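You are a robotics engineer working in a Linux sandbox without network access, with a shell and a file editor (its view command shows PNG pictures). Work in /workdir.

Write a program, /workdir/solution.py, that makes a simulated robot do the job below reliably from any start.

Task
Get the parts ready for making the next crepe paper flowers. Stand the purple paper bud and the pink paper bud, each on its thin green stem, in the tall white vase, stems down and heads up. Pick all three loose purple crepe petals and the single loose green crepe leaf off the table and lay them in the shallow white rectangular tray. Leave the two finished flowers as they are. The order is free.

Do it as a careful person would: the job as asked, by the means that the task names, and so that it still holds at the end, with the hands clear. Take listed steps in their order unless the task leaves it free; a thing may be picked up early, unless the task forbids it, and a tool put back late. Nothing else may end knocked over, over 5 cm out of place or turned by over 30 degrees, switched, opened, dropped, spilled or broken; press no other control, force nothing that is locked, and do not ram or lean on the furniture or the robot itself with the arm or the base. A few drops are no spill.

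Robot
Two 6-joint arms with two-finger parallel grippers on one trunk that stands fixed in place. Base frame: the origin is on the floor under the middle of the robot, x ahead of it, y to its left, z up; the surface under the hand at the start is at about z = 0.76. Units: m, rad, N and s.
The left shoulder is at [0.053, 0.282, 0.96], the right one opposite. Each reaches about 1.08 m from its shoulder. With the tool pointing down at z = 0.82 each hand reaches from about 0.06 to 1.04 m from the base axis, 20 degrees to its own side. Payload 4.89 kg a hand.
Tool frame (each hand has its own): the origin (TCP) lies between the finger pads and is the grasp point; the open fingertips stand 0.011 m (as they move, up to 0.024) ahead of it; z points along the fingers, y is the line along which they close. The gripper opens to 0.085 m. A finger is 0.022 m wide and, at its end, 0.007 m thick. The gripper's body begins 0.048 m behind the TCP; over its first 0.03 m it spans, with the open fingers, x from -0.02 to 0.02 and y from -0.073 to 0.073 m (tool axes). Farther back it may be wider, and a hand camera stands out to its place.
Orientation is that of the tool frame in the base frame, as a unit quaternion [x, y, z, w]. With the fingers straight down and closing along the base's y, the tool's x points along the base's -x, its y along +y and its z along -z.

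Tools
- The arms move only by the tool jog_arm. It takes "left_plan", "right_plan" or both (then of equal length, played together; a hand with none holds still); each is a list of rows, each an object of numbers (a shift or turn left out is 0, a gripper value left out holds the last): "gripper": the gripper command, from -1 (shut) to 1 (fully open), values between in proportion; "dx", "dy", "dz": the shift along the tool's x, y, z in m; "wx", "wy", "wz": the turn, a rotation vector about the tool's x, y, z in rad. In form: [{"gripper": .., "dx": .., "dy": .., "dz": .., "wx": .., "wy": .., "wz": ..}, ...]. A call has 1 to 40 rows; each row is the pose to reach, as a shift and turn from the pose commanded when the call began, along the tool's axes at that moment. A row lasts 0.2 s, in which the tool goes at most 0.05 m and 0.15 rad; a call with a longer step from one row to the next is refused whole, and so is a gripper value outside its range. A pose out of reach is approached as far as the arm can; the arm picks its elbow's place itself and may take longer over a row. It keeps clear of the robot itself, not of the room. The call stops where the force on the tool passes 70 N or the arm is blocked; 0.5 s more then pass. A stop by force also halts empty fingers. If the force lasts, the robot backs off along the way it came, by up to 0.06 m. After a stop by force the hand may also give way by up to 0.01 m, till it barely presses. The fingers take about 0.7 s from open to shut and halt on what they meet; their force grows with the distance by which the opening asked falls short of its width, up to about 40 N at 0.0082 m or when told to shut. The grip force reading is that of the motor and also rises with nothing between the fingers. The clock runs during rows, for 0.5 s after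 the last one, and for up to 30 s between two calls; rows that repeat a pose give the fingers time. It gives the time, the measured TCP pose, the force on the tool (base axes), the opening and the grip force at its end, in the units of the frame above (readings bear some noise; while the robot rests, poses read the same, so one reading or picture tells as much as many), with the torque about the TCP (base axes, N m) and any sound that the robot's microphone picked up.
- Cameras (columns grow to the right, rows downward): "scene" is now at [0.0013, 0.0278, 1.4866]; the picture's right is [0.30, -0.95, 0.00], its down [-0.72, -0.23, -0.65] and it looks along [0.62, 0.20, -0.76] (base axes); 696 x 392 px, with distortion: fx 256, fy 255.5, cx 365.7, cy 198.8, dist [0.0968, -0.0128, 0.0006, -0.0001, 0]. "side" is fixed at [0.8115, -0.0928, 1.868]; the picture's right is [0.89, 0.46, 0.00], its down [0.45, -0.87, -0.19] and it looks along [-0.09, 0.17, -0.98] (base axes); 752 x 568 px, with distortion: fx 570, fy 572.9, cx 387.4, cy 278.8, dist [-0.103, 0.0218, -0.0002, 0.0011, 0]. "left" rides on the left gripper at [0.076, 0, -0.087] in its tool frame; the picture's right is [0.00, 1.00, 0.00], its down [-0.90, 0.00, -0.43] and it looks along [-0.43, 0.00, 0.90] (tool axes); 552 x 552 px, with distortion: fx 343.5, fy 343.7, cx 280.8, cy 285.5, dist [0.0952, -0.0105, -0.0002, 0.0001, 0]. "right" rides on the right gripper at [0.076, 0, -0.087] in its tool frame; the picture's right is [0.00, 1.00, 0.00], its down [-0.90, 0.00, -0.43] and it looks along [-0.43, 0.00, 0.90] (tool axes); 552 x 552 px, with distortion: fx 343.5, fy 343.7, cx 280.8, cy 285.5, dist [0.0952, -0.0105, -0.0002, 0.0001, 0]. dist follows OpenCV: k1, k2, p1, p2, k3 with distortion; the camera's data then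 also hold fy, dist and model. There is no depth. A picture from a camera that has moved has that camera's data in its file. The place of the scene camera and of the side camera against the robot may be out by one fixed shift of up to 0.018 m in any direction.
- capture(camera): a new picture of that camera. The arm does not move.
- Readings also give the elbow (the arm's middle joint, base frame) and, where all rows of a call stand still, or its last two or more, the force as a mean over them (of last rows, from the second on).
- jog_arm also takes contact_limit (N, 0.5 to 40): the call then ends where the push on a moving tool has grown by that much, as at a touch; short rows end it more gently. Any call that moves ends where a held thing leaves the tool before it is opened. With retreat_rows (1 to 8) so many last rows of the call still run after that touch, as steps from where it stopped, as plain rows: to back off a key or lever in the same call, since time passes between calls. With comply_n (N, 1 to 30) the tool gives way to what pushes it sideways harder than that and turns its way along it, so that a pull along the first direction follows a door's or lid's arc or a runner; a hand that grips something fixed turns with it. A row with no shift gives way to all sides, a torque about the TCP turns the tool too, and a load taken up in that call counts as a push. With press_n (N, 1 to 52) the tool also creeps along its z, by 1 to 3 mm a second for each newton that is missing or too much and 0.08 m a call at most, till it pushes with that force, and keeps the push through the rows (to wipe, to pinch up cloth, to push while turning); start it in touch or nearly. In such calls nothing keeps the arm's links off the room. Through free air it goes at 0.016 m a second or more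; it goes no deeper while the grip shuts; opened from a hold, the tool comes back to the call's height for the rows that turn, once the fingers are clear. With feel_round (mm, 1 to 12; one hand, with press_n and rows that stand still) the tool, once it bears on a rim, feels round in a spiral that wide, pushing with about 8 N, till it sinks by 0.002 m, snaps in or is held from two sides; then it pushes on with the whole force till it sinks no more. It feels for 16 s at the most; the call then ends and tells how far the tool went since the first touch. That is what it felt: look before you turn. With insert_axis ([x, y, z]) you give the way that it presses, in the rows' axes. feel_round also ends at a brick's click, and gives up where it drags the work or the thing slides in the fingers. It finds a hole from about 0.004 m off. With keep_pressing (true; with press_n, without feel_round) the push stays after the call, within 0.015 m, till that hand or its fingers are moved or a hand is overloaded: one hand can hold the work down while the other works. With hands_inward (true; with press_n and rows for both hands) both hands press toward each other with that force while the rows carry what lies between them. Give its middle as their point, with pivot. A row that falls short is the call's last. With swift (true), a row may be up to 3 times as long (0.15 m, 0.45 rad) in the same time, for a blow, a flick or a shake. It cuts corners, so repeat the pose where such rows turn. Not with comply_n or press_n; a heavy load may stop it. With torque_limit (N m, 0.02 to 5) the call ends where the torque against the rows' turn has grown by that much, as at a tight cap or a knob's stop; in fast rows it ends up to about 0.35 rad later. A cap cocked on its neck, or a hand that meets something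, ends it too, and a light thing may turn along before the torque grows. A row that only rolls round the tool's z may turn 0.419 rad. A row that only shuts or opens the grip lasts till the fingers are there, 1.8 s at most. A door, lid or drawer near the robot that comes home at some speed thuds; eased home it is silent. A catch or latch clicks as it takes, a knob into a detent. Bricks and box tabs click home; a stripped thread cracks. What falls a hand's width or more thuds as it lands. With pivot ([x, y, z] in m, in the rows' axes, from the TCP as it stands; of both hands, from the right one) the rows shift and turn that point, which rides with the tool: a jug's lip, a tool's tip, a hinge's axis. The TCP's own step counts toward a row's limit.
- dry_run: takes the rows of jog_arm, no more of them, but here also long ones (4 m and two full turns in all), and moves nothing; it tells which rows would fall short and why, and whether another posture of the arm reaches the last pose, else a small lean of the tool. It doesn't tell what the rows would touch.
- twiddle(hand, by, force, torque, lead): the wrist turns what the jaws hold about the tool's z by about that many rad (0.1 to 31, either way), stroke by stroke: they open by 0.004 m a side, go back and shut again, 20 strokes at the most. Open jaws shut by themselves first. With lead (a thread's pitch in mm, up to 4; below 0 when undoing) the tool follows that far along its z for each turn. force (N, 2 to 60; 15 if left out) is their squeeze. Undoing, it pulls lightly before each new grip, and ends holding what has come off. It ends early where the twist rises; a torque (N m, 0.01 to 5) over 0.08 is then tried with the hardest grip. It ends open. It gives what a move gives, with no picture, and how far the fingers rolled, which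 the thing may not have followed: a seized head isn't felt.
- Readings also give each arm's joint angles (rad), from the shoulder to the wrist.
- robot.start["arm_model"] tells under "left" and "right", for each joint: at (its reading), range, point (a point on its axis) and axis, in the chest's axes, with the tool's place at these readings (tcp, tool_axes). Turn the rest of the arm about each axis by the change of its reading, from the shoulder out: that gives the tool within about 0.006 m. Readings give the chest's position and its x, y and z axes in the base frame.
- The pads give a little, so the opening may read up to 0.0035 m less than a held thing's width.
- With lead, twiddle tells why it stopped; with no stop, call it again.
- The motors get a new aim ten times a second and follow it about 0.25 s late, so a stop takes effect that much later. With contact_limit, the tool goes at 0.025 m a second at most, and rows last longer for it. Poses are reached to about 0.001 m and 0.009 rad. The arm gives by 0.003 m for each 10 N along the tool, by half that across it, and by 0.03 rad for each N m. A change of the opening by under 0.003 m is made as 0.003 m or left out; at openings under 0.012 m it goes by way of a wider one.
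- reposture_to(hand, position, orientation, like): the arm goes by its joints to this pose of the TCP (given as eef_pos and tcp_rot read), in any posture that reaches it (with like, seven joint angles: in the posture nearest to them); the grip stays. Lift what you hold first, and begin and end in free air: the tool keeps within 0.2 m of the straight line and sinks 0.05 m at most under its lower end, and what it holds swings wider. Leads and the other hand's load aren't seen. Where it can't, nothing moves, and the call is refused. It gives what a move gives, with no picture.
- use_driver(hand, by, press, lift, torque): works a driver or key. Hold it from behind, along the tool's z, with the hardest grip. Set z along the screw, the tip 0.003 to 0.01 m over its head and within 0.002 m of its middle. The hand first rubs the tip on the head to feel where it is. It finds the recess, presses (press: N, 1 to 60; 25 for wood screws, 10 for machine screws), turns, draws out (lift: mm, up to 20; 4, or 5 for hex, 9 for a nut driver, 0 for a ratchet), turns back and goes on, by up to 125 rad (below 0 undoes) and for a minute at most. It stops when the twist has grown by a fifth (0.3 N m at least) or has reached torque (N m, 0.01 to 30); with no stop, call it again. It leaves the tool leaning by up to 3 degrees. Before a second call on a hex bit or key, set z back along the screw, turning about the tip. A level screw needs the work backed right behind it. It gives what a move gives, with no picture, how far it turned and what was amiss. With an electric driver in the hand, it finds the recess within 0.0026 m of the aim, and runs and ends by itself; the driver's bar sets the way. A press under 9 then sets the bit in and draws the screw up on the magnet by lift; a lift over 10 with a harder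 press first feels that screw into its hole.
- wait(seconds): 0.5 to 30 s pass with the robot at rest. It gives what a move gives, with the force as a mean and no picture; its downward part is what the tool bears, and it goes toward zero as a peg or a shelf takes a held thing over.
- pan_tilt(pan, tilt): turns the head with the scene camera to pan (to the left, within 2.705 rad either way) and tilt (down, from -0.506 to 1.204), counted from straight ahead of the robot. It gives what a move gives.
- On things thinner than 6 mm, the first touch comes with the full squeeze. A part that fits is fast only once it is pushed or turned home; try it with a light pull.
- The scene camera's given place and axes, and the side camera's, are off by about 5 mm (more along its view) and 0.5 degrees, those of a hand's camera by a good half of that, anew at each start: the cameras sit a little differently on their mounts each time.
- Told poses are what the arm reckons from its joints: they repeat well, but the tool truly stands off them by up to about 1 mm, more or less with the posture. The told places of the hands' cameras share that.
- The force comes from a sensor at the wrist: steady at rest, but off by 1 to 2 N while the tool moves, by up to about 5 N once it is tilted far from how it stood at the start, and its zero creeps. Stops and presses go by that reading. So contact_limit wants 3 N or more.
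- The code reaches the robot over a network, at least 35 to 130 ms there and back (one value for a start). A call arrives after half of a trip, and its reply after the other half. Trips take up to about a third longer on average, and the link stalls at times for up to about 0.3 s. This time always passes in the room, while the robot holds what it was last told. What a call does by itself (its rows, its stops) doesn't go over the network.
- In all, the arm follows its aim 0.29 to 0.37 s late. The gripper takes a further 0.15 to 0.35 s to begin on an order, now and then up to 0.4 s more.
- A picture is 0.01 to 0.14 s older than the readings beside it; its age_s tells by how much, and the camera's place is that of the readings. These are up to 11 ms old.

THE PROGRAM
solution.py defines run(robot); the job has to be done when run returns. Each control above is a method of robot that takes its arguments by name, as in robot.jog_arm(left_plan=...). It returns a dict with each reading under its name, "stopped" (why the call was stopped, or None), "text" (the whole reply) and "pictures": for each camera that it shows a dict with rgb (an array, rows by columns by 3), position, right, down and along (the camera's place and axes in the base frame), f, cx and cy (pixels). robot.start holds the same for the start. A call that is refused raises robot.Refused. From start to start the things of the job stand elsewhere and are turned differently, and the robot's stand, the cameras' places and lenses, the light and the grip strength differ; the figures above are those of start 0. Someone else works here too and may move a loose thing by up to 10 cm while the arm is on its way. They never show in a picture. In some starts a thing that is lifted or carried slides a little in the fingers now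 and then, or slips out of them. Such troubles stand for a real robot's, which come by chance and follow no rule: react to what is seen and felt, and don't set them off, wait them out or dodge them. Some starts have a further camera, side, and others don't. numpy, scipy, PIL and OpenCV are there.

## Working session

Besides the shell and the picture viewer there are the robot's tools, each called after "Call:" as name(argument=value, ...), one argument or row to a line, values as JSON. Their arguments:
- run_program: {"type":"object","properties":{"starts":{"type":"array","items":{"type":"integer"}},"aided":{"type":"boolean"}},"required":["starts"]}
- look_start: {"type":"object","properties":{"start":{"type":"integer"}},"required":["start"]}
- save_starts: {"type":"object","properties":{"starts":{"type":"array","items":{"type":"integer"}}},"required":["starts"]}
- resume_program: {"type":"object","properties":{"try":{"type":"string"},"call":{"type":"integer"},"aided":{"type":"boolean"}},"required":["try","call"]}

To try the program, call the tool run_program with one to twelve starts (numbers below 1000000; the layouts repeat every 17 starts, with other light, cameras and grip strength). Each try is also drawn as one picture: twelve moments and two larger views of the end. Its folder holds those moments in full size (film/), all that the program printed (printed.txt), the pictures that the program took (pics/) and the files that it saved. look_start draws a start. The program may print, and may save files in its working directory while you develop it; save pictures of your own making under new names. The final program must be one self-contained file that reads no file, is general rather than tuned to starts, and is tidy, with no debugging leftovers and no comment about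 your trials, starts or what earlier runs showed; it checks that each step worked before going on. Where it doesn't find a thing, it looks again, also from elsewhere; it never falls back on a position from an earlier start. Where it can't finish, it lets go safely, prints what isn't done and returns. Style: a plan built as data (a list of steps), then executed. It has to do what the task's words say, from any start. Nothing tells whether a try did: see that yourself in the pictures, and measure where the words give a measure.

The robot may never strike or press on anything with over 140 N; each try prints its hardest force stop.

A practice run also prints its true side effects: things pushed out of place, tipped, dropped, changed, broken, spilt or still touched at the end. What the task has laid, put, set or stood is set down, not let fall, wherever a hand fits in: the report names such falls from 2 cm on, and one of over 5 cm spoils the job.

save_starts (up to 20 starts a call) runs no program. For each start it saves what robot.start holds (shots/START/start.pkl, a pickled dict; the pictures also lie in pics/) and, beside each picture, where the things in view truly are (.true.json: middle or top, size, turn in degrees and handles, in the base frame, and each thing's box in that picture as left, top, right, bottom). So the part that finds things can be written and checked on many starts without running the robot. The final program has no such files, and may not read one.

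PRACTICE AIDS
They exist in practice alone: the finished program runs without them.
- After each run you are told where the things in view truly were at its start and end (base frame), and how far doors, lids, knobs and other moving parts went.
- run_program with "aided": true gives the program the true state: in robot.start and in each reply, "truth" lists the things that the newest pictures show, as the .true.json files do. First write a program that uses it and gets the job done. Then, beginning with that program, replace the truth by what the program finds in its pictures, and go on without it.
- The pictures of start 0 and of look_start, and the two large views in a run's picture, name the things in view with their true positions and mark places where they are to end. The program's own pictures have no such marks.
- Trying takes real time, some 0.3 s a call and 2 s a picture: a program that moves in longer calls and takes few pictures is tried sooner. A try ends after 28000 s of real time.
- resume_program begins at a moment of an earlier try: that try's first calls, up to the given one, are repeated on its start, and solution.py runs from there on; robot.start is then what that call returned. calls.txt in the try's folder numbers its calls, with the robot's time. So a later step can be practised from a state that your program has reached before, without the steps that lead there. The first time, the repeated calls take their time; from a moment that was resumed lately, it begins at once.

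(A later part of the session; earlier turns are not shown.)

View /tmp/m.png

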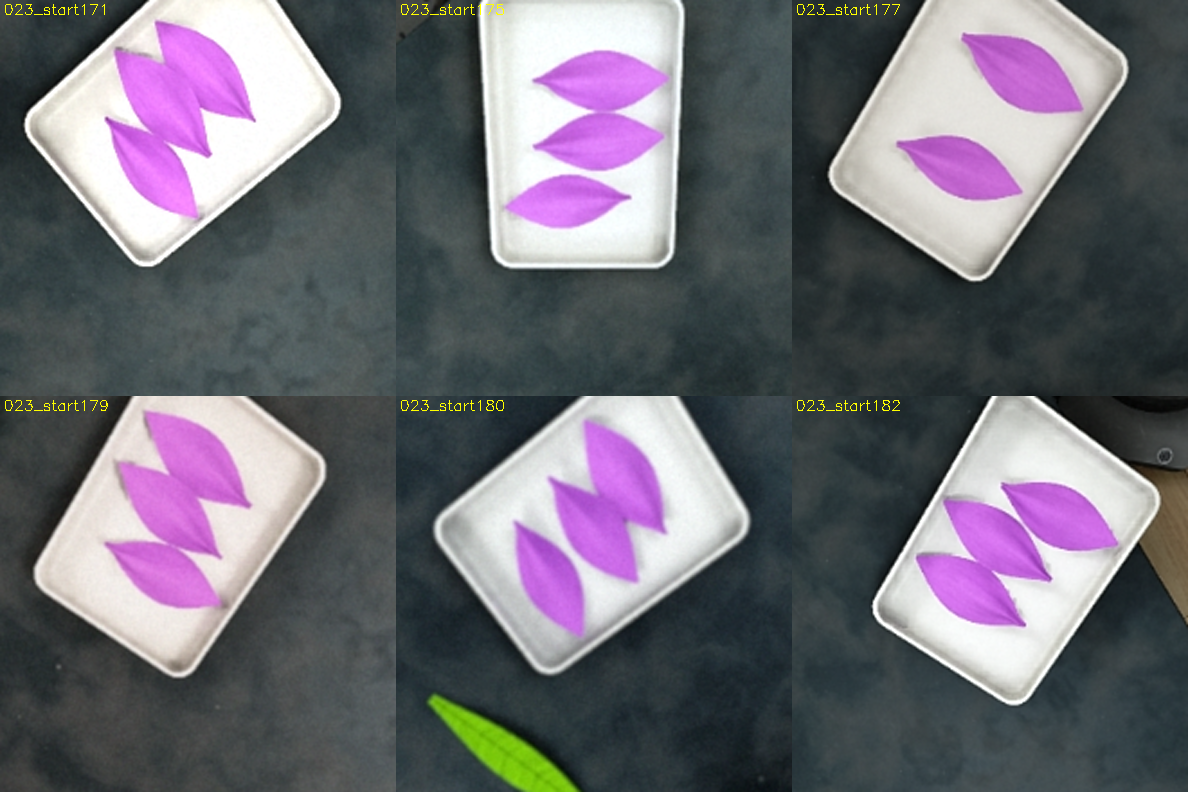

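```bash
cd /workdir; wc -l src/*.py; cat src/a_head.py src/b_see.py
```

```text
  229 src/a_head.py
  388 src/b_see.py
  230 src/c_move.py
  613 src/d_job.py
 1460 total
"""Lay the loose crepe petals and the leaf in the tray, and stand both paper buds in the vase.

Paper pieces are pinched at the very tip, so that they are not crushed. A piece that lies too
near to something else is first slid clear under the fingertips. A bud is picked up by its stem,
passed to the other hand, which holds it just below the head, and lowered into the vase.
Everything is found with the two hand cameras, and looked at again just before it is used.

Units are m and rad, in the robot's base frame. A pose is a 4 x 4 matrix.
"""
from collections import Counter, namedtuple
from itertools import product

import cv2
import numpy as np
from scipy.ndimage import map_coordinates
from scipy.spatial.distance import cdist
from scipy.spatial.transform import Rotation

Step = namedtuple("Step", "action thing")

PREPARATION = [
    Step("true_up_camera", "left"),
    Step("true_up_camera", "right"),
]
PLAN = [
    Step("lay_in_tray", "leaf"),
    Step("lay_in_tray", "petal"),
    Step("lay_in_tray", "petal"),
    Step("lay_in_tray", "petal"),
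    Step("stand_in_vase", "purple bud"),
    Step("stand_in_vase", "pink bud"),
]
TRIES_PER_STEP, ROUNDS, LOOKS = 4, 3, 5

# The table and the things on it. Heights count from the table top.
TABLE = 0.76
FLAT_HEIGHT, CLUTTER_HEIGHT = 0.022, 0.075
SHELF_FRONT, SHELF_BOTTOM, TRUNK_RADIUS = 0.92, 1.32, 0.14
VASE_HEIGHTS = np.array([0.0, 0.02, 0.06, 0.10, 0.12, 0.14, 0.16, 0.175, 0.19])
VASE_RADII = np.array([0.035, 0.039, 0.043, 0.047, 0.0465, 0.041, 0.034, 0.030, 0.031])
VASE_MOUTH, VASE_FLOOR, VASE_HEIGHT = 0.026, 0.007, 0.19
TRAY_HALF = np.array([0.085, 0.0625])
TRAY_FLOOR, TRAY_HEIGHT = 0.004, 0.022
STEM_LENGTH, HEAD_MIDDLE, BUD_LENGTH = 0.19, 0.2155, 0.247
STEM_RADIUS, HEAD_RADIUS = 0.0022, 0.0125
MOVED_AT_MOST = 0.12

# A paper piece: its colour and size; the ends to pinch, the better one first, each with how much of it
# goes between the fingers; how far from them lies the point that is put on its place in the tray;
# and these places: the shifts along the tray, and the turns against the tray that fit there.
Paper = namedtuple("Paper", "colour length width area bites middle shifts turns")
TIP, FOOT = 1, -1
PAPERS = {
    "petal": Paper("purple", 0.088, 0.047, 0.0027, {FOOT: 0.005, TIP: 0.0095},
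                   0.042, (-0.036, 0.036, 0.0), (1.57, 1.3, 1.84, 1.0, 2.14)),
    "leaf": Paper("green", 0.160, 0.038, 0.0040, {TIP: 0.024, FOOT: 0.018},
                  0.064, (0.0,), (0.58, -0.58)),
}
BUDS = {"purple bud": "purple", "pink bud": "pink"}

# The hands.
HANDS = ("left", "right")
OTHER = {"left": "right", "right": "left"}
SIDE = {"left": 1, "right": -1}
WIDE, AROUND_TIP, OFF_TIP, AROUND_STEM, OFF_STEM, FINGERS_TOGETHER = 0.085, 0.036, 0.02, 0.014, 0.013, 0.014
FINGER_REACH, FINGER_HALF, FINGER_THICKNESS = 0.024, 0.011, 0.007
PINCH_IN_TOOL = np.array([FINGER_HALF, 0.0, 0.014])
CAMERA_IN_TOOL = np.array([0.076, 0.0, -0.087])
APPROACH, HOVER = 0.105, 0.038
LIGHT_TOUCH, PRESS, SNAG = 3, 4, 10

# The spots on the table that the hands look at to find things, the last ones only if need be.
SURVEY = [("left", 0.50, 0.2), ("right", 0.50, -0.3), ("left", 0.85, 0.15), ("right", 0.85, -0.3)]
SEARCH = [("left", 0.72, -0.05), ("left", 0.95, -0.05), ("left", 0.70, 0.42),
          ("right", 0.42, -0.05), ("right", 0.92, -0.1), ("right", 0.65, -0.55)]

UP = np.array([0.0, 0.0, 1.0])


class Failed(Exception):
    """A step did not work; the message tells what was seen or felt."""


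class Missing(Failed):
    """A thing was not found, though the whole table was searched."""


# ---------------------------------------------------------------- geometry

def norm(v):
    return np.linalg.norm(v, axis=-1)


def unit(v):
    v = np.asarray(v, float)
    return v / np.maximum(norm(v), 1e-9)[..., None]


def dot(a, b):
    return np.sum(a * b, axis=-1)


def level(v):
    """The horizontal part of a vector."""
    return v * np.array([1.0, 1.0, 0.0])


def span(v):
    """The horizontal length of a vector."""
    return norm(level(v))


def angle_between(a, b):
    return np.arccos(np.clip(dot(a, b), -1, 1))


def heading(angle):
    return np.stack([np.cos(angle), np.sin(angle), np.zeros_like(angle)], axis=-1)


def bearing(v):
    return np.arctan2(v[..., 1], v[..., 0])


def compass(count):
    """So many bearings, evenly all round."""
    return np.arange(count) * 2 * np.pi / count


def at_height(point, z):
    return level(point) + z * UP


def turned(v, axis, angle):
    return Rotation.from_rotvec(unit(axis) * angle).apply(v)


def either_way(*values):
    """The values with both signs, in the order given."""
    return [sign * v for v in values for sign in ((1, -1) if v else (1,))]


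def grid(*axes):
    return np.stack(np.meshgrid(*axes, indexing="ij"), axis=-1).reshape(-1, len(axes))


def steps(reach, step):
    count = int(round(reach / step))
    return np.arange(-count, count + 1) * step


def pose(point, x, z):
    """The pose at a point with this z axis and its x axis as near as can be to the given one."""
    point, x, z = np.broadcast_arrays(point, x, unit(z))
    x = unit(x - z * dot(x, z)[..., None])
    matrix = np.zeros(z.shape[:-1] + (4, 4))
    matrix[..., :3, :] = np.stack([x, np.cross(z, x), z, point], axis=-1)
    matrix[..., 3, 3] = 1.0
    return matrix


def origin(matrix):
    return matrix[..., :3, 3]


def shifted(matrix, shift):
    moved = matrix.copy()
    moved[..., :3, 3] += shift
    return moved


def backed_off(matrix, distance):
    """A tool pose, drawn back along the fingers."""
    return shifted(matrix, -distance * matrix[..., :3, 2])


def placed(matrix, points):
    """Points given in the frame of a pose (or of many), in the base frame."""
    return points @ np.swapaxes(matrix[..., :3, :3], -1, -2) + origin(matrix)[..., None, :]


def between(start, goal, pace, via=(), long_way=False):
    """Poses that lead from one pose to another, in steps that fit the rows of a move."""
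    corners = np.array([origin(start), *via, origin(goal)])
    lengths = np.concatenate([[0.0], np.cumsum(norm(np.diff(corners, axis=0)))])
    change = start[:3, :3].T @ goal[:3, :3]
    swing = unit(np.cross(UP, change[:, 2])) * angle_between(UP, change[:, 2])
    roll = bearing(Rotation.from_rotvec(-swing).apply(change[:, 0]))
    roll -= long_way * np.sign(roll) * 2 * np.pi
    count = int(max(lengths[-1] / pace, np.hypot(norm(swing), roll) / 0.13)) + 1
    parts = np.arange(1, count + 1) / count
    turns = Rotation.from_rotvec(np.outer(parts, swing)) * Rotation.from_rotvec(np.outer(parts * roll, UP))
    axes = start[:3, :3] @ turns.as_matrix()
    points = np.stack([np.interp(parts * lengths[-1], lengths, c) for c in corners.T], axis=-1)
    return pose(points, axes[..., 0], axes[..., 2])


def balls(points, radius):
    """Points with a radius added as their fourth number."""
    return np.concatenate([points, np.broadcast_to(radius, points.shape[:-1])[..., None]], axis=-1)


def balls_in(matrix, spheres):
    """Balls given in the frame of a pose (or of many), in the base frame."""
    return balls(placed(matrix, spheres[:, :3]), spheres[:, 3])


def apart(spheres, others):
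    """How far each ball stays from the nearest of the others."""
    gaps = (cdist(spheres[..., :3].reshape(-1, 3), others[:, :3]) - others[:, 3]).min(axis=1)
    return gaps.reshape(spheres.shape[:-1]) - spheres[..., 3]


def past_corner(aside, above):
    """The distance from an upright body, given how far a point is beside it and above it."""
    return np.where(np.minimum(aside, above) > 0, np.hypot(aside, above), np.maximum(aside, above))


def cheapest(costs, room, need):
    """The index of the cheapest choice that has the room it needs; spare room counts as a gain."""
    costs = np.where(room >= need, costs - 60 * np.minimum(room, need + 0.012), np.inf)
    return int(np.argmin(costs)) if np.isfinite(costs).any() else None


def finger_reach(opening):
    """How far the fingertips stand ahead of the grasp point."""
    return FINGER_REACH - 0.013 * (opening / WIDE) ** 3


# ---------------------------------------------------------------- seeing

Tray = namedtuple("Tray", "middle yaw")
Piece = namedtuple("Piece", "middle axis length width outline")
Bud = namedtuple("Bud", "end axis")


def on_bud(bud, along):
    """The point of a bud that lies so far from the free end of its stem."""
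    return bud.end + np.multiply.outer(along, bud.axis)


def bud_in(matrix, bud):
    """A bud given in the frame of a pose, in the base frame."""
    return Bud(placed(matrix, bud.end)[0], matrix[:3, :3] @ bud.axis)


class Picture:
    """A picture of a hand camera, sorted by colour, with the camera's geometry."""

    def __init__(self, data, opening, in_the_way):
        self.eye = np.array(data["position"], float)
        self.axes = np.array([data["right"], data["down"], data["along"]], float)
        self.focal = np.array([data["f"], data.get("fy", data["f"])], float)
        self.centre = np.array([data["cx"], data["cy"]], float)
        self.dist = np.array(data.get("dist", np.zeros(5)), float)
        rgb = cv2.GaussianBlur(np.asarray(data["rgb"], np.float32) / 255, (0, 0), 0.7)
        hue, saturation, value = cv2.split(cv2.cvtColor(rgb, cv2.COLOR_RGB2HSV))
        chroma = saturation * value
        self.masks = {
            "purple": (hue > 255) & (hue < 314) & ((saturation < 0.7) | (hue < 297)) & (chroma > 0.2),
            "pink": (hue > 322) & (saturation > 0.5) & (chroma > 0.25),
            "green": (hue > 62) & (hue < 135) & (saturation > 0.3) & (chroma > 0.13),
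            "white": (saturation < 0.25) & (value > 0.62),
            "coloured": (saturation > 0.36) & (value > 0.2) & ((hue < 150) | (hue > 250)),
        }
        self.grey = rgb.min(axis=2)
        self.neutral = ((saturation < 0.3) & (value > 0.3)).astype(np.float32)
        self.seen = ~self._own_hand(opening)
        self.clear = self.seen & ~self.behind(in_the_way)

    def _own_hand(self, opening):
        """The pixels that the camera's own gripper covers."""
        half, tip = opening / 2, finger_reach(opening)
        pad = grid([-0.012, 0.012], [half - 0.001, half + 0.009], [tip + 0.002, tip - 0.04])
        link = np.vstack([grid([-0.018, 0.018], [half - 0.001, half + 0.027], [tip - 0.036]),
                          grid([-0.02, 0.02], [min(half, 0.03) - 0.001, 0.075], [-0.052])])
        palm = grid([-0.02, 0.02], [0.0, 0.075], [-0.052])
        tool_to_camera = np.array([[0, 1, 0], [-0.903, 0, -0.43], [-0.43, 0, 0.903]])
        mask = np.zeros(self.grey.shape, np.uint8)
        for part, side in product((pad, link, palm), (1, -1)):
            local = (part * [1, side, 1] - CAMERA_IN_TOOL) @ tool_to_camera.T
            corners = local[:, :2] / local[:, 2:] * self.focal + self.centre
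            cv2.fillConvexPoly(mask, cv2.convexHull(corners.astype(np.int32)), 1)
        return cv2.dilate(mask, np.ones((15, 15), np.uint8)) > 0

    def project(self, points):
        """The pixels of points (far outside the picture if out of view), and their depths."""
        local = (points - self.eye) @ self.axes.T
        depth = local[..., 2]
        xy = local[..., :2] / np.maximum(depth, 1e-3)[..., None]
        r2 = np.minimum(dot(xy, xy), 2.5)[..., None]
        return xy * (1 + self.dist[0] * r2 + self.dist[1] * r2 ** 2) * self.focal + self.centre, depth

    def lift(self, pixels, point, normal=UP):
        """Where the rays of pixels meet the plane through a point."""
        bent = (np.asarray(pixels, float) - self.centre) / self.focal
        xy = bent
        for _ in range(6):
            r2 = dot(xy, xy)[..., None]
            xy = bent / (1 + self.dist[0] * r2 + self.dist[1] * r2 ** 2)
        rays = xy @ self.axes[:2] + self.axes[2]
        return self.eye + rays * (((point - self.eye) @ normal) / (rays @ normal))[..., None]

    def sample(self, image, points):
        """The values of an image at the places of points; 0 outside the picture."""
        pixels, _ = self.project(points)
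        return map_coordinates(np.asarray(image, np.float32), [pixels[..., 1], pixels[..., 0]], order=1)

    def outlines(self, mask):
        contours, _ = cv2.findContours(mask.astype(np.uint8), cv2.RETR_EXTERNAL, cv2.CHAIN_APPROX_NONE)
        return [c[:, 0].astype(float) for c in contours if len(c) >= 12]

    def behind(self, spheres):
        """The pixels that balls cover."""
        mask = np.zeros(self.grey.shape, np.uint8)
        for pixel, depth, radius in zip(*self.project(spheres[:, :3]), spheres[:, 3]):
            if depth > 1.2 * radius:
                size = 1.2 * radius / depth * self.focal[0] + 2
                cv2.circle(mask, (int(pixel[0]), int(pixel[1])), int(size), 1, -1)
        return mask > 0

    def covered_by(self, loops, grow=0):
        """The pixels inside the hull of each set of points."""
        mask = np.zeros(self.grey.shape, np.uint8)
        for loop in loops:
            pixels, depth = self.project(loop)
            if depth.min() > 0.02:
                cv2.fillConvexPoly(mask, cv2.convexHull(np.rint(pixels).astype(np.int32)), 1)
        return cv2.dilate(mask, np.ones((2 * grow + 1,) * 2, np.uint8)) > 0


def shape_of(outline, normal=UP):
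    """Area, centroid and long axis of a closed outline that lies in a plane."""
    first = unit(np.cross(normal, np.eye(3)[np.argmin(np.abs(normal))]))
    basis = np.array([first, np.cross(normal, first)])
    m = cv2.moments(((outline - outline[0]) @ basis.T * 1000).astype(np.float32))
    area = max(m["m00"], 1e-6)
    angle = 0.5 * np.arctan2(2 * m["mu11"], m["mu20"] - m["mu02"])
    centroid = outline[0] + np.array([m["m10"], m["m01"]]) @ basis / area / 1000
    return area * 1e-6, centroid, np.array([np.cos(angle), np.sin(angle)]) @ basis


def find_pieces(picture, kind):
    """The petals or leaves that a picture shows whole, each with its axis from the tip to the blunt end."""
    paper, found = PAPERS[kind], []
    for pixels in picture.outlines(picture.masks[paper.colour] & picture.seen):
        outline = picture.lift(pixels, (TABLE + 0.002) * UP)
        area, centroid, axis = shape_of(outline)
        along, across = (outline - centroid) @ axis, (outline - centroid) @ np.cross(UP, axis)
        length, width = np.ptp(along), np.ptp(across)
        if not (0.85 < length / paper.length < 1.15 and 0.4 < width / paper.width < 1.3
                and 0.4 < area / paper.area < 1.3 and area > 0.5 * length * width):
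            continue
        halo = outline + 0.006 * unit(outline - centroid)
        if picture.sample(picture.seen, halo).min() < 0.5 or picture.sample(picture.masks["pink"], halo).mean() > 0.2:
            continue
        middle = at_height(centroid + axis * (along.max() + along.min()) / 2, TABLE)
        front, back = (np.ptp(across[way > way.max() - 0.004]) for way in (along, -along))
        found.append(Piece(middle, axis if front > back else -axis, length, width, outline))
    return found


def end_of(piece, inward):
    """The end of a piece from which it runs this way."""
    along = piece.outline @ inward
    return at_height(piece.outline[along < along.min() + 0.002].mean(axis=0) - 0.001 * inward, TABLE)


def lies_still(picture, kind, piece):
    """Whether a picture shows a piece in the place where it was."""
    inner = piece.middle + 0.7 * (piece.outline - piece.middle)
    covered = picture.sample(picture.masks[PAPERS[kind].colour] & picture.seen, inner).mean()
    return covered > 0.7 * max(picture.sample(picture.seen, inner).mean(), 0.4)


def find_buds(picture, kind, point, normal, least_shown):
    """The buds of this kind in a plane, the clearest first: a head of its colour on a green line."""
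    green = cv2.GaussianBlur(picture.masks["green"].astype(np.float32), (0, 0), 1.0)
    stem = np.linspace(0.03, HEAD_MIDDLE - 0.005, 40)
    angles, offsets = grid(np.add.outer([0, np.pi], steps(0.5, 0.006)).ravel(), steps(0.004, 0.001)).T
    found = []
    for pixels in picture.outlines(picture.masks[BUDS[kind]] & picture.seen):
        outline = picture.lift(pixels, point, normal)
        area, head, long_axis = shape_of(outline, normal)
        if not (0.0005 < area < 0.0019 and 0.04 < np.ptp(outline @ long_axis) < 0.075 and picture.project(head)[1] > 0):
            continue
        down = np.outer(np.cos(angles), long_axis) + np.outer(np.sin(angles), np.cross(normal, long_axis))
        aside = np.cross(normal, down)[:, None]
        lines = head + offsets[:, None, None] * aside + stem[:, None] * down[:, None]
        flanks = np.maximum(picture.sample(green, lines + 0.008 * aside), picture.sample(green, lines - 0.008 * aside))
        shown = np.maximum(picture.sample(picture.seen, lines).sum(axis=1), 0.5 * len(stem))
        scores = (picture.sample(green, lines) * (1 - flanks)).sum(axis=1) / shown - 0.3 * np.abs(np.sin(angles))
        k = np.argmax(scores)
        if scores[k] > least_shown:
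            found.append((scores[k], Bud(head + offsets[k] * aside[k, 0] + HEAD_MIDDLE * down[k], -down[k])))
    return [bud for _, bud in sorted(found, key=lambda pair: -pair[0])]


def find_lying_buds(picture, kind):
    """The buds of this kind that rest on the table, on the head and on the end of the stem."""
    found = []
    for bud in find_buds(picture, kind, (TABLE + 0.009) * UP, UP, 0.4):
        end, head = picture.project(on_bud(bud, [0.0, HEAD_MIDDLE]))[0]
        end, head = picture.lift(end, (TABLE + STEM_RADIUS) * UP), picture.lift(head, (TABLE + 0.011) * UP)
        found.append(Bud(head - HEAD_MIDDLE * unit(head - end), unit(head - end)))
    return found


def outline_of(thing):
    """Points round a piece, or along a bud."""
    return thing.outline if isinstance(thing, Piece) else on_bud(thing, np.linspace(0, BUD_LENGTH, 9))


def middle_of(thing):
    return thing.middle if isinstance(thing, Piece) else on_bud(thing, BUD_LENGTH / 2)


def find_held_piece(picture, kind, tool):
    """The angle by which the piece between the fingers points off the tool's x; None if none is there."""
    angles, radii = steps(1.0, 0.02), np.arange(0.008, 0.1, 0.002)
    spokes = PINCH_IN_TOOL + heading(angles)[:, None] * radii[:, None]
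    covered = picture.sample(picture.masks[PAPERS[kind].colour], placed(tool, spokes)) > 0.5
    joined = np.logical_and.accumulate(covered.any(axis=0))
    if not joined[radii < 0.03].all():
        return None
    return np.average(angles, weights=(covered & joined) @ radii ** 2)


def find_head(pictures, kind, vase):
    """Where the head of a bud stands over the vase's mouth, counted from its foot; two pictures must agree."""
    places = grid(steps(0.045, 0.003), steps(0.045, 0.003), VASE_FLOOR + HEAD_MIDDLE + steps(0.009, 0.003))
    points = vase + places[:, None] + np.outer(steps(0.012, 0.006), UP)
    cover = np.sort([p.sample(p.masks[BUDS[kind]], points).mean(axis=1) for p in pictures], axis=0)[-2]
    return places[cover > 0.9 * cover.max()].mean(axis=0) if cover.max() > 0.55 else None


def vase_rings(middle, count=24):
    """Circles round the vase at the heights of its profile."""
    ring = heading(np.linspace(0, 2 * np.pi, count, endpoint=False))
    return middle + VASE_HEIGHTS[:, None, None] * UP + VASE_RADII[:, None, None] * ring


def vase_edge(picture, places):
    """Points on the vase with outward directions, and which of them lie on its outline."""
    points = vase_rings(np.zeros(3)).reshape(-1, 3) + at_height(places, TABLE)[:, None]
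    outward = unit(level(vase_rings(np.zeros(3)).reshape(-1, 3)))
    rays = points - picture.eye
    on_outline = np.ones(points.shape[:2], bool)
    for height, radius in zip(VASE_HEIGHTS, VASE_RADII):
        crossing = picture.eye + rays * ((TABLE + height - picture.eye[2]) / rays[..., 2])[..., None]
        on_outline &= span(crossing - places[:, None]) > radius - 0.0008
    return points, outward, on_outline


def tray_rim(tray, inset=0.0):
    """Points along the tray's rim, and their outward directions."""
    sides = np.linspace(-0.8, 0.8, 12)
    local = np.vstack([grid([-1, 1], sides), grid(sides, [-1, 1])])
    outward = np.where(np.abs(local) == 1, local, 0.0)
    basis = np.stack([heading(tray.yaw), heading(tray.yaw + np.pi / 2)], axis=-2)
    middle = at_height(tray.middle, TABLE + TRAY_HEIGHT)[..., None, :]
    return middle + (local * TRAY_HALF - inset * outward) @ basis, outward @ basis


def tray_edge(picture, places):
    points, outward = tray_rim(Tray(places, places[:, 2]))
    return points, outward, np.ones(points.shape[:2], bool)


def edge_match(pictures, edge, places, band):
    """How well white meets dark along a thing's outline at each place, and how much of it shows."""
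    total, shown = np.zeros(len(places)), np.zeros(len(places))
    for picture in pictures:
        points, outward, on_outline = edge(picture, places)
        inner, outer = points - band * outward, points + band * outward
        weight = on_outline * picture.sample(picture.clear, outer) / on_outline.sum(axis=1, keepdims=True)
        step = picture.sample(picture.grey, inner) - picture.sample(picture.grey, outer)
        total += (weight * np.tanh(step / 0.15) * picture.sample(picture.neutral, inner)).sum(axis=1)
        shown += weight.sum(axis=1)
    return total / (shown + 0.15), shown


def fit_edge(pictures, edge, places, turn_step):
    """The best of the places (x, y, yaw) for a white thing, refined; None if none fits."""
    if not len(places):
        return None
    scores, _ = edge_match(pictures, edge, places, 0.007)
    best, best_score = None, 0.45
    for _ in range(3):
        place = places[np.argmax(scores)]
        scores[span(places - place) < 0.04] = -1
        for step, band in ((0.003, 0.004), (0.001, 0.0025)):
            turns = steps(3, 1) * step * turn_step if turn_step else [0.0]
            near = place + grid(steps(3 * step, step), steps(3 * step, step), turns)
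            fine, _ = edge_match(pictures, edge, near, band)
            place = near[np.argmax(fine)]
        if fine.max() > best_score:
            best, best_score = place, fine.max()
    return best


def where_shown(pictures, places, offsets, mask_of):
    """The places at which a mask holds at these offsets, in most of the pictures that show them."""
    points = at_height(places, TABLE)[:, None] + offsets
    hits = sum(p.sample(mask_of(p) & p.clear, points).sum(axis=1) for p in pictures)
    shown = sum(p.sample(p.clear, points).sum(axis=1) for p in pictures)
    return places[(shown > 0.15 * len(offsets)) & (hits > 0.6 * shown)]


def search_area(near):
    """Places a centimetre apart: round a point, or all over the reachable part of the table."""
    if near is None:
        return grid(np.arange(0.25, 1.12, 0.01), np.arange(-0.75, 0.65, 0.01), [0.0])
    return level(near) + grid(steps(MOVED_AT_MOST, 0.01), steps(MOVED_AT_MOST, 0.01), [0.0])


def find_vase(pictures, near=None):
    """The middle of the vase's foot."""
    body = vase_rings(np.zeros(3), 6)[[1, 3, 5]].reshape(-1, 3) * [0.85, 0.85, 1]
    places = where_shown(pictures, search_area(near), body, lambda p: (p.neutral > 0) & (p.grey > 0.42))
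    place = fit_edge(pictures, vase_edge, places, 0)
    return None if place is None else at_height(place, TABLE)


def find_tray(pictures, near=None):
    floor = grid(steps(0.04, 0.02), steps(0.04, 0.02), [TRAY_HEIGHT])
    places = where_shown(pictures, search_area(near), floor,
                         lambda p: p.masks["white"] | p.masks["purple"] | p.masks["green"])
    places = where_shown(pictures, places, floor * [1.2, 1.2, 1],
                         lambda p: cv2.dilate(p.masks["white"].astype(np.uint8), np.ones((41, 41))) > 0)
    turned_places = (places[:, None] + np.outer(np.arange(0, np.pi, np.pi / 20), UP)).reshape(-1, 3)
    place = fit_edge(pictures, tray_edge, turned_places, 10)
    return None if place is None else Tray(at_height(place, TABLE), place[2])


def in_tray(tray, points, inset=0.0):
    """Which points lie within the tray's rim."""
    local = (points - tray.middle) @ heading(tray.yaw + np.array([0, np.pi / 2])).T
    return np.all(np.abs(local) < TRAY_HALF - inset, axis=-1)


class Clutter:
    """What a picture from above shows round a thing: flat things, and bulky ones such as the flowers."""

    def __init__(self, picture, tray, own_outline=None):
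        self.picture = picture
        things = picture.masks["coloured"] | picture.masks["white"]
        if own_outline is not None:
            things &= ~picture.covered_by([own_outline], 3)
        flat = picture.covered_by([tray_rim(tray, -0.012)[0]] + [p.outline for p in find_pieces(picture, "leaf")], 3)
        flat |= picture.masks["purple"]
        bulky = cv2.morphologyEx((things & ~flat).astype(np.uint8), cv2.MORPH_OPEN, np.ones((13, 13), np.uint8))
        bulky = (cv2.dilate(bulky, np.ones((25, 25), np.uint8)) > 0) & things & ~flat
        self.layers = [(cv2.distanceTransform((~mask).astype(np.uint8), cv2.DIST_L2, 5), height)
                       for mask, height in ((things, FLAT_HEIGHT), (bulky, CLUTTER_HEIGHT))]

    def room(self, spheres):
        """How far each ball stays from these things."""
        centres, gaps = spheres[..., :3], []
        pixels, depth = self.picture.project(centres)
        for distances, height in self.layers:
            aside = map_coordinates(distances, [pixels[..., 1], pixels[..., 0]], order=1, mode="nearest")
            gaps.append(past_corner(aside * depth / self.picture.focal[0], centres[..., 2] - TABLE - height))
        return np.min(gaps, axis=0) - spheres[..., 3]


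class Scene:
    """What is known of the table: the vase, the buds in it, the tray and the loose things."""

    def __init__(self):
        self.vase = self.tray = None
        self.heads, self.loose = {}, {}

    def read(self, pictures):
        """Find everything anew. What more pictures show comes first."""
        self.vase, self.tray = find_vase(pictures), find_tray(pictures)
        for kind in (*PAPERS, *BUDS):
            sightings = [thing for picture in pictures for thing in self.loose_in(picture, kind)]
            middles = np.array([middle_of(thing) for thing in sightings]).reshape(-1, 3)
            same = cdist(middles, middles) < 0.03
            order = np.argsort(-same.sum(axis=1), kind="stable")
            self.loose[kind] = [sightings[k] for k in order if not same[k, :k].any()]

    def loose_in(self, picture, kind):
        """The things of a kind that a picture shows on the table, not in the tray or the vase."""
        if kind in BUDS:
            return find_lying_buds(picture, kind)
        pieces = find_pieces(picture, kind)
        if self.tray is not None:
            pieces = [piece for piece in pieces if in_tray(self.tray, piece.outline).mean() < 0.8]
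        if self.vase is not None:
            to_heads = self.vase + (VASE_FLOOR + HEAD_MIDDLE) * UP - picture.eye
            pieces = [piece for piece in pieces if norm(np.cross(to_heads, unit(piece.middle - picture.eye))) > 0.045]
        return pieces

    def follow_vase(self, picture):
        """Keep track of the vase, if a picture shows most of it."""
        found = None if self.vase is None else find_vase([picture], self.vase)
        if found is not None and edge_match([picture], vase_edge, found[None], 0.004)[1][0] > 0.6:
            self.vase = found

    def room(self, spheres, slack=0.0):
        """How far each ball stays from the shelf, the trunk, the vase and its buds. Slack allows for a moved vase."""
        centres = spheres[..., :3]
        shelf = SHELF_FRONT if self.vase is None else max(SHELF_FRONT, self.vase[0] - 0.03)
        gaps = [np.maximum(shelf - centres[..., 0], SHELF_BOTTOM - centres[..., 2]), span(centres) - TRUNK_RADIUS]
        height = centres[..., 2] - TABLE
        above = height - (VASE_FLOOR + BUD_LENGTH if slack and self.heads else VASE_HEIGHT)
        if self.vase is None:
            gaps.append(above)
        else:
            aside = span(centres - self.vase) - np.interp(height, VASE_HEIGHTS, VASE_RADII) - slack
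            gaps.append(past_corner(aside, above))
            gaps += [norm(centres - self.vase - head) - 0.025 for head in self.heads.values()]
        return np.min(gaps, axis=0) - spheres[..., 3]
```

```bash
cd /workdir; cat src/c_move.py
```

```text
# ---------------------------------------------------------------- moving

# What a hand holds, and how: for a bud, the bud in the tool frame; for a piece, its angle against the tool's x.
Load = namedtuple("Load", "kind grip")


def hand_balls(opening):
    """Balls that cover a gripper and its camera, in the tool frame."""
    half, tip = opening / 2, finger_reach(opening)
    pad = balls(grid([-0.006, 0.006], [half + 0.003], tip - np.array([0.006, 0.016, 0.026])), 0.006)
    links = [[0, half + 0.012, tip - 0.044, 0.016], [0, half / 2 + 0.031, -0.044, 0.018],
             [0, half / 4 + 0.043, -0.067, 0.021], [0, 0.015, -0.068, 0.022]]
    body = [[0, 0, -0.095, 0.034], [-0.036, 0, -0.097, 0.027], [0.045, 0, -0.1, 0.025], [0.078, 0, -0.095, 0.028]]
    shaft = balls(grid([0.0], [0.0], [-0.125, -0.155, -0.19]), 0.042)
    finger = np.vstack([pad, links])
    return np.vstack([finger, finger * [1, -1, 1, 1], body, shaft])


def load_balls(load):
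    """Balls that cover what a hand holds, in the tool frame."""
    if load is None:
        return np.zeros((0, 4))
    if load.kind in PAPERS:
        along = np.arange(0.015, PAPERS[load.kind].length - 0.02, 0.012)
        return balls(PINCH_IN_TOOL + np.outer(along, heading(load.grip)), 0.017)
    return np.vstack([balls(on_bud(load.grip, np.arange(0, STEM_LENGTH, 0.015)), STEM_RADIUS),
                      balls(on_bud(load.grip, HEAD_MIDDLE + steps(0.018, 0.018)), HEAD_RADIUS)])


class Arm:
    """The links of one arm, elbow up, with their lengths taken from the robot's own model."""

    def __init__(self, model, chest):
        points, normal = np.array(model["point"]) + chest, np.array(model["axis"][1])
        pointing = np.array(model["tool_axes"][2])
        self.base = at_height(points[0], points[1, 2])
        self.offsets = (points - self.base) @ normal
        flat = points - np.outer(self.offsets, normal)
        self.upper, self.fore = norm(flat[3] - flat[1]), norm(flat[4] - flat[3])
        self.wrist = (points[6] - points[5]) @ unit(np.cross(pointing, normal))
        self.tool = (np.array(model["tcp"]) + chest - points[5]) @ pointing

    def links(self, poses):
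        """Balls that cover the forearm and wrist at tool poses, and which poses are well within reach."""
        pointing = poses[:, :3, 2]
        hub = origin(poses) - self.tool * pointing
        out = span(hub - self.base)
        swing = bearing(hub - self.base) - np.arcsin(np.clip(self.offsets[5] / out, -1, 1))
        ahead, normal = heading(swing), heading(swing + np.pi / 2)
        link = unit(np.cross(pointing, normal))
        wrist = hub - self.wrist * link
        far, high = dot(wrist - self.base, ahead), wrist[:, 2] - self.base[2]
        cosine = (far ** 2 + high ** 2 - self.upper ** 2 - self.fore ** 2) / (2 * self.upper * self.fore)
        bend = np.arccos(np.clip(cosine, -1, 1))
        lean = np.arctan2(far, high) - np.arctan2(self.fore * np.sin(bend), self.upper + self.fore * np.cos(bend))
        droop = np.arctan2(dot(link, ahead), link[:, 2])
        reached = ((bend > 0.28) & (bend < 2.6) & (droop > -0.3) & (droop < 2.15) & (out > 0.27)
                   & (lean + bend + np.pi / 2 - droop < 4.45) & (np.abs(dot(pointing, normal)) < 0.9)
                   & (dot(poses[:, :3, 0], link) < 0.982))
        elbow = self.base + self.upper * (np.sin(lean)[:, None] * ahead + np.cos(lean)[:, None] * UP)
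        fore_end = wrist + (self.offsets[4] - self.offsets[5]) * normal
        forearm = [elbow + part * (fore_end - elbow) for part in np.linspace(0, 1, 6)]
        return balls(np.stack([hub, wrist, (wrist + fore_end) / 2, *forearm], axis=1), 0.062), reached


class Rig:
    """The two arms with their cameras: moves that are checked before and after."""

    def __init__(self, robot, scene):
        self.robot, self.scene, self.reading = robot, scene, robot.start
        chest = np.array(robot.start["chest position"])
        self.arms = {hand: Arm(robot.start["arm_model"][hand], chest) for hand in HANDS}
        self.loads = dict.fromkeys(HANDS)
        self.camera_errors = {hand: np.zeros(3) for hand in HANDS}

    def pose(self, hand):
        axes = Rotation.from_quat(self.reading[hand + "_tcp_rot"]).as_matrix()
        return pose(np.array(self.reading[hand + "_eef_pos"]), axes[:, 0], axes[:, 2])

    def is_at(self, hand, goal):
        off = np.abs(self.pose(hand) - goal)
        return origin(off).max() < 0.004 and off.max() < 0.02

    def opening(self, hand):
        return self.reading[hand + "_finger_gap"]

    def body(self, hand, poses, opening=None):
        """Balls that cover an arm, its hand and its load at each pose, and which poses are within reach."""
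        opening = self.opening(hand) if opening is None else opening
        local = np.vstack([hand_balls(opening), load_balls(self.loads[hand])])
        links, reached = self.arms[hand].links(poses)
        return np.concatenate([balls_in(poses, local), links], axis=1), reached

    def body_now(self, hand):
        return self.body(hand, self.pose(hand)[None])[0][0]

    def room(self, hand, poses, opening=None, clutter=None, slack=0.0, alone=False):
        """How far an arm stays from everything else at each pose; -1 where it is out of reach."""
        spheres, reached = self.body(hand, poses, opening)
        gaps = self.scene.room(spheres, slack)
        if slack:
            gaps[spheres[..., 2] - spheres[..., 3] < TABLE + CLUTTER_HEIGHT] = -1
        if clutter is not None:
            gaps = np.minimum(gaps, clutter.room(spheres))
        if not alone:
            gaps = np.minimum(gaps, apart(spheres, self.body_now(OTHER[hand])))
        return np.where(reached, gaps.min(axis=1), -1)

    def room_to_approach(self, hand, poses, opening=None, clutter=None):
        """The least room on the way to each pose, along the fingers."""
        return np.min([self.room(hand, backed_off(poses, part * APPROACH), opening, clutter, alone=True)
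                       for part in (0, 0.3, 0.6, 1)], axis=0)

    def twist(self, hand, poses):
        """How far each pose has the camera turned from the side of the arm's own base."""
        return angle_between(poses[:, :3, 0], unit(level(self.arms[hand].base - origin(poses))))

    def see(self, hand):
        tool, load = self.pose(hand), load_balls(self.loads[hand])
        data = dict(self.robot.capture(camera=hand)["pictures"][hand])
        data["position"] = data["position"] + tool[:3, :3] @ self.camera_errors[hand]
        in_the_way = np.vstack([self.body_now(OTHER[hand]), balls_in(tool, load)])
        return Picture(data, self.opening(hand), in_the_way)

    def jog(self, hand, rows, **options):
        self.reading = self.robot.jog_arm(**{hand + "_plan": rows}, **options)
        return self.reading["stopped"]

    def follow(self, hand, poses, opening=None, **options):
        """Lead a hand through poses. Returns why the robot stopped early, if it did."""
        jaws = {} if opening is None else {"gripper": 2 * opening / WIDE - 1}
        for first in range(0, len(poses), 22):
            local = np.linalg.inv(self.pose(hand)) @ poses[first:first + 22]
            numbers = np.hstack([origin(local), Rotation.from_matrix(local[:, :3, :3]).as_rotvec()])
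            rows = [dict(zip(("dx", "dy", "dz", "wx", "wy", "wz"), row), **jaws) for row in numbers.tolist()]
            if self.jog(hand, rows, **options):
                return self.reading["stopped"]
        return None

    def pass_through(self, hand, poses, opening=None, **options):
        stopped = self.follow(hand, poses, opening, **options)
        if stopped or norm(origin(self.pose(hand)) - origin(poses[-1])) > 0.012:
            raise Failed(f"the {hand} hand did not get to its place ({stopped or 'it fell short'})")

    def move(self, hand, goal, opening=None, pace=0.025, **options):
        """Go straight to a pose."""
        self.pass_through(hand, between(self.pose(hand), goal, pace), opening, **options)

    def feel(self, hand, goal):
        """Go slowly toward a pose, up to a light touch. Returns how far is left to go."""
        self.follow(hand, between(self.pose(hand), goal, 0.0045), contact_limit=LIGHT_TOUCH)
        return norm(origin(self.pose(hand)) - origin(goal))

    def set_jaws(self, hand, opening, stages=1, **options):
        widths = np.linspace(min(self.opening(hand), WIDE), opening, stages + 1)[1:]
        self.jog(hand, [{"gripper": 2 * width / WIDE - 1} for width in widths.tolist()], **options)

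    def way_out(self, hand, start, height, opening):
        """A pose in free air, at least so high, that a short straight move from a pose leads to."""
        rise = max(height - start[2, 3], 0.0) * UP
        aside = np.vstack([np.zeros(3)] + [far * heading(compass(8)) for far in (0.06, 0.12, 0.18)])
        ends = shifted(np.repeat(start[None], len(aside), axis=0), rise + aside)
        need = min(self.room(hand, start[None], opening)[0], 0.02) - 0.004
        for end in ends[self.room(hand, ends, opening, slack=0.1) > 0.02]:
            if self.room(hand, between(start, end, 0.02), opening).min() >= need:
                return end
        return None

    def routes(self, hand, goal, opening):
        """Ways to a pose that may be free, each as three legs: out, across and in."""
        start, pace = self.pose(hand), 0.035 if self.loads[hand] else 0.045
        for height in TABLE + np.array([0.12, 0.24, 0.32, 0.42, 0.5]):
            first, last = (self.way_out(hand, end, height, opening) for end in (start, goal))
            if first is None or last is None:
                continue
            halfway = (origin(first) + origin(last)) / 2
            vias = [()] + [[halfway + far * way] for far in (0.1, 0.2) for way in heading(compass(6))]
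            for via, long_way in product(vias, (False, True)):
                across = between(first, last, pace, via, long_way)
                yield between(start, first, pace), across, between(last, goal, pace)

    def travel(self, hand, goal, opening=None):
        """Go to a pose by the shortest free way. A load is not carried over the vase's mouth."""
        widest = max(self.opening(hand), opening or 0.0)
        if self.is_at(hand, goal) and opening is None:
            return
        if self.room(hand, goal[None], opening)[0] < 0:
            raise Failed(f"the {hand} hand has no room where it is to go")
        routes = sorted(self.routes(hand, goal, widest), key=lambda legs: sum(map(len, legs)))
        for legs in routes:
            across = legs[1]
            if self.room(hand, across, widest, slack=0.1).min() < 0.018:
                continue
            if self.loads[hand] and self.scene.vase is not None:
                from_vase = span(origin(across) - self.scene.vase)
                if from_vase.min() < min(0.12, from_vase[0], from_vase[-1]) - 0.01:
                    continue
            for leg in legs:
                if len(leg) > 1 or not self.is_at(hand, leg[0]):
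                    self.pass_through(hand, leg, opening)
            return
        raise Failed(f"the {hand} hand has no free way")

    def park(self, hand):
        self.travel(hand, pose([0.42, 0.5 * SIDE[hand], TABLE + 0.46], [-1.0, 0.0, 0.0], -UP))

    def look(self, hand, targets, sights, rolls=(0.0,)):
        """Take a picture of points, along a line of sight that is free, within reach and near to the first."""
        middle = (targets.min(axis=0) + targets.max(axis=0)) / 2
        sights, rolls = np.repeat(sights, len(rolls), axis=0), np.tile(rolls, len(sights))
        eyes = middle - sights
        poses = (pose(eyes, unit(level(self.arms[hand].base - middle)) - UP, sights)
                 @ pose(np.zeros(3), heading(rolls), 0.17 * heading(rolls) + UP))
        poses = shifted(poses, -poses[:, :3, :3] @ CAMERA_IN_TOOL)
        eyes = eyes[:, None, None]
        rays = balls(eyes + np.linspace(0.4, 0.96, 24)[:, None, None] * (targets - eyes), 0.006)
        blocked = np.minimum(self.scene.room(rays), apart(rays, self.body_now(OTHER[hand]))).min(axis=1) < 0
        costs = 5 * norm(sights - sights[0]) / norm(sights[0]) + 0.3 * np.abs(rolls) + 20 * blocked.mean(axis=1)
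        opening = None if self.loads[hand] else WIDE
        k = cheapest(costs, self.room(hand, poses, opening), 0.025)
        if k is None:
            raise Failed(f"the {hand} hand has no place to look from")
        self.travel(hand, poses[k], opening)
        return self.see(hand)

    def look_down(self, hand, targets, distance, rolls=(0.0,)):
        tilted = [np.tan(tilt) * heading(compass(8)) - UP for tilt in (0.12, 0.24, 0.36, 0.5)]
        return self.look(hand, targets, distance * unit(np.vstack([-UP, *tilted])), rolls)
```

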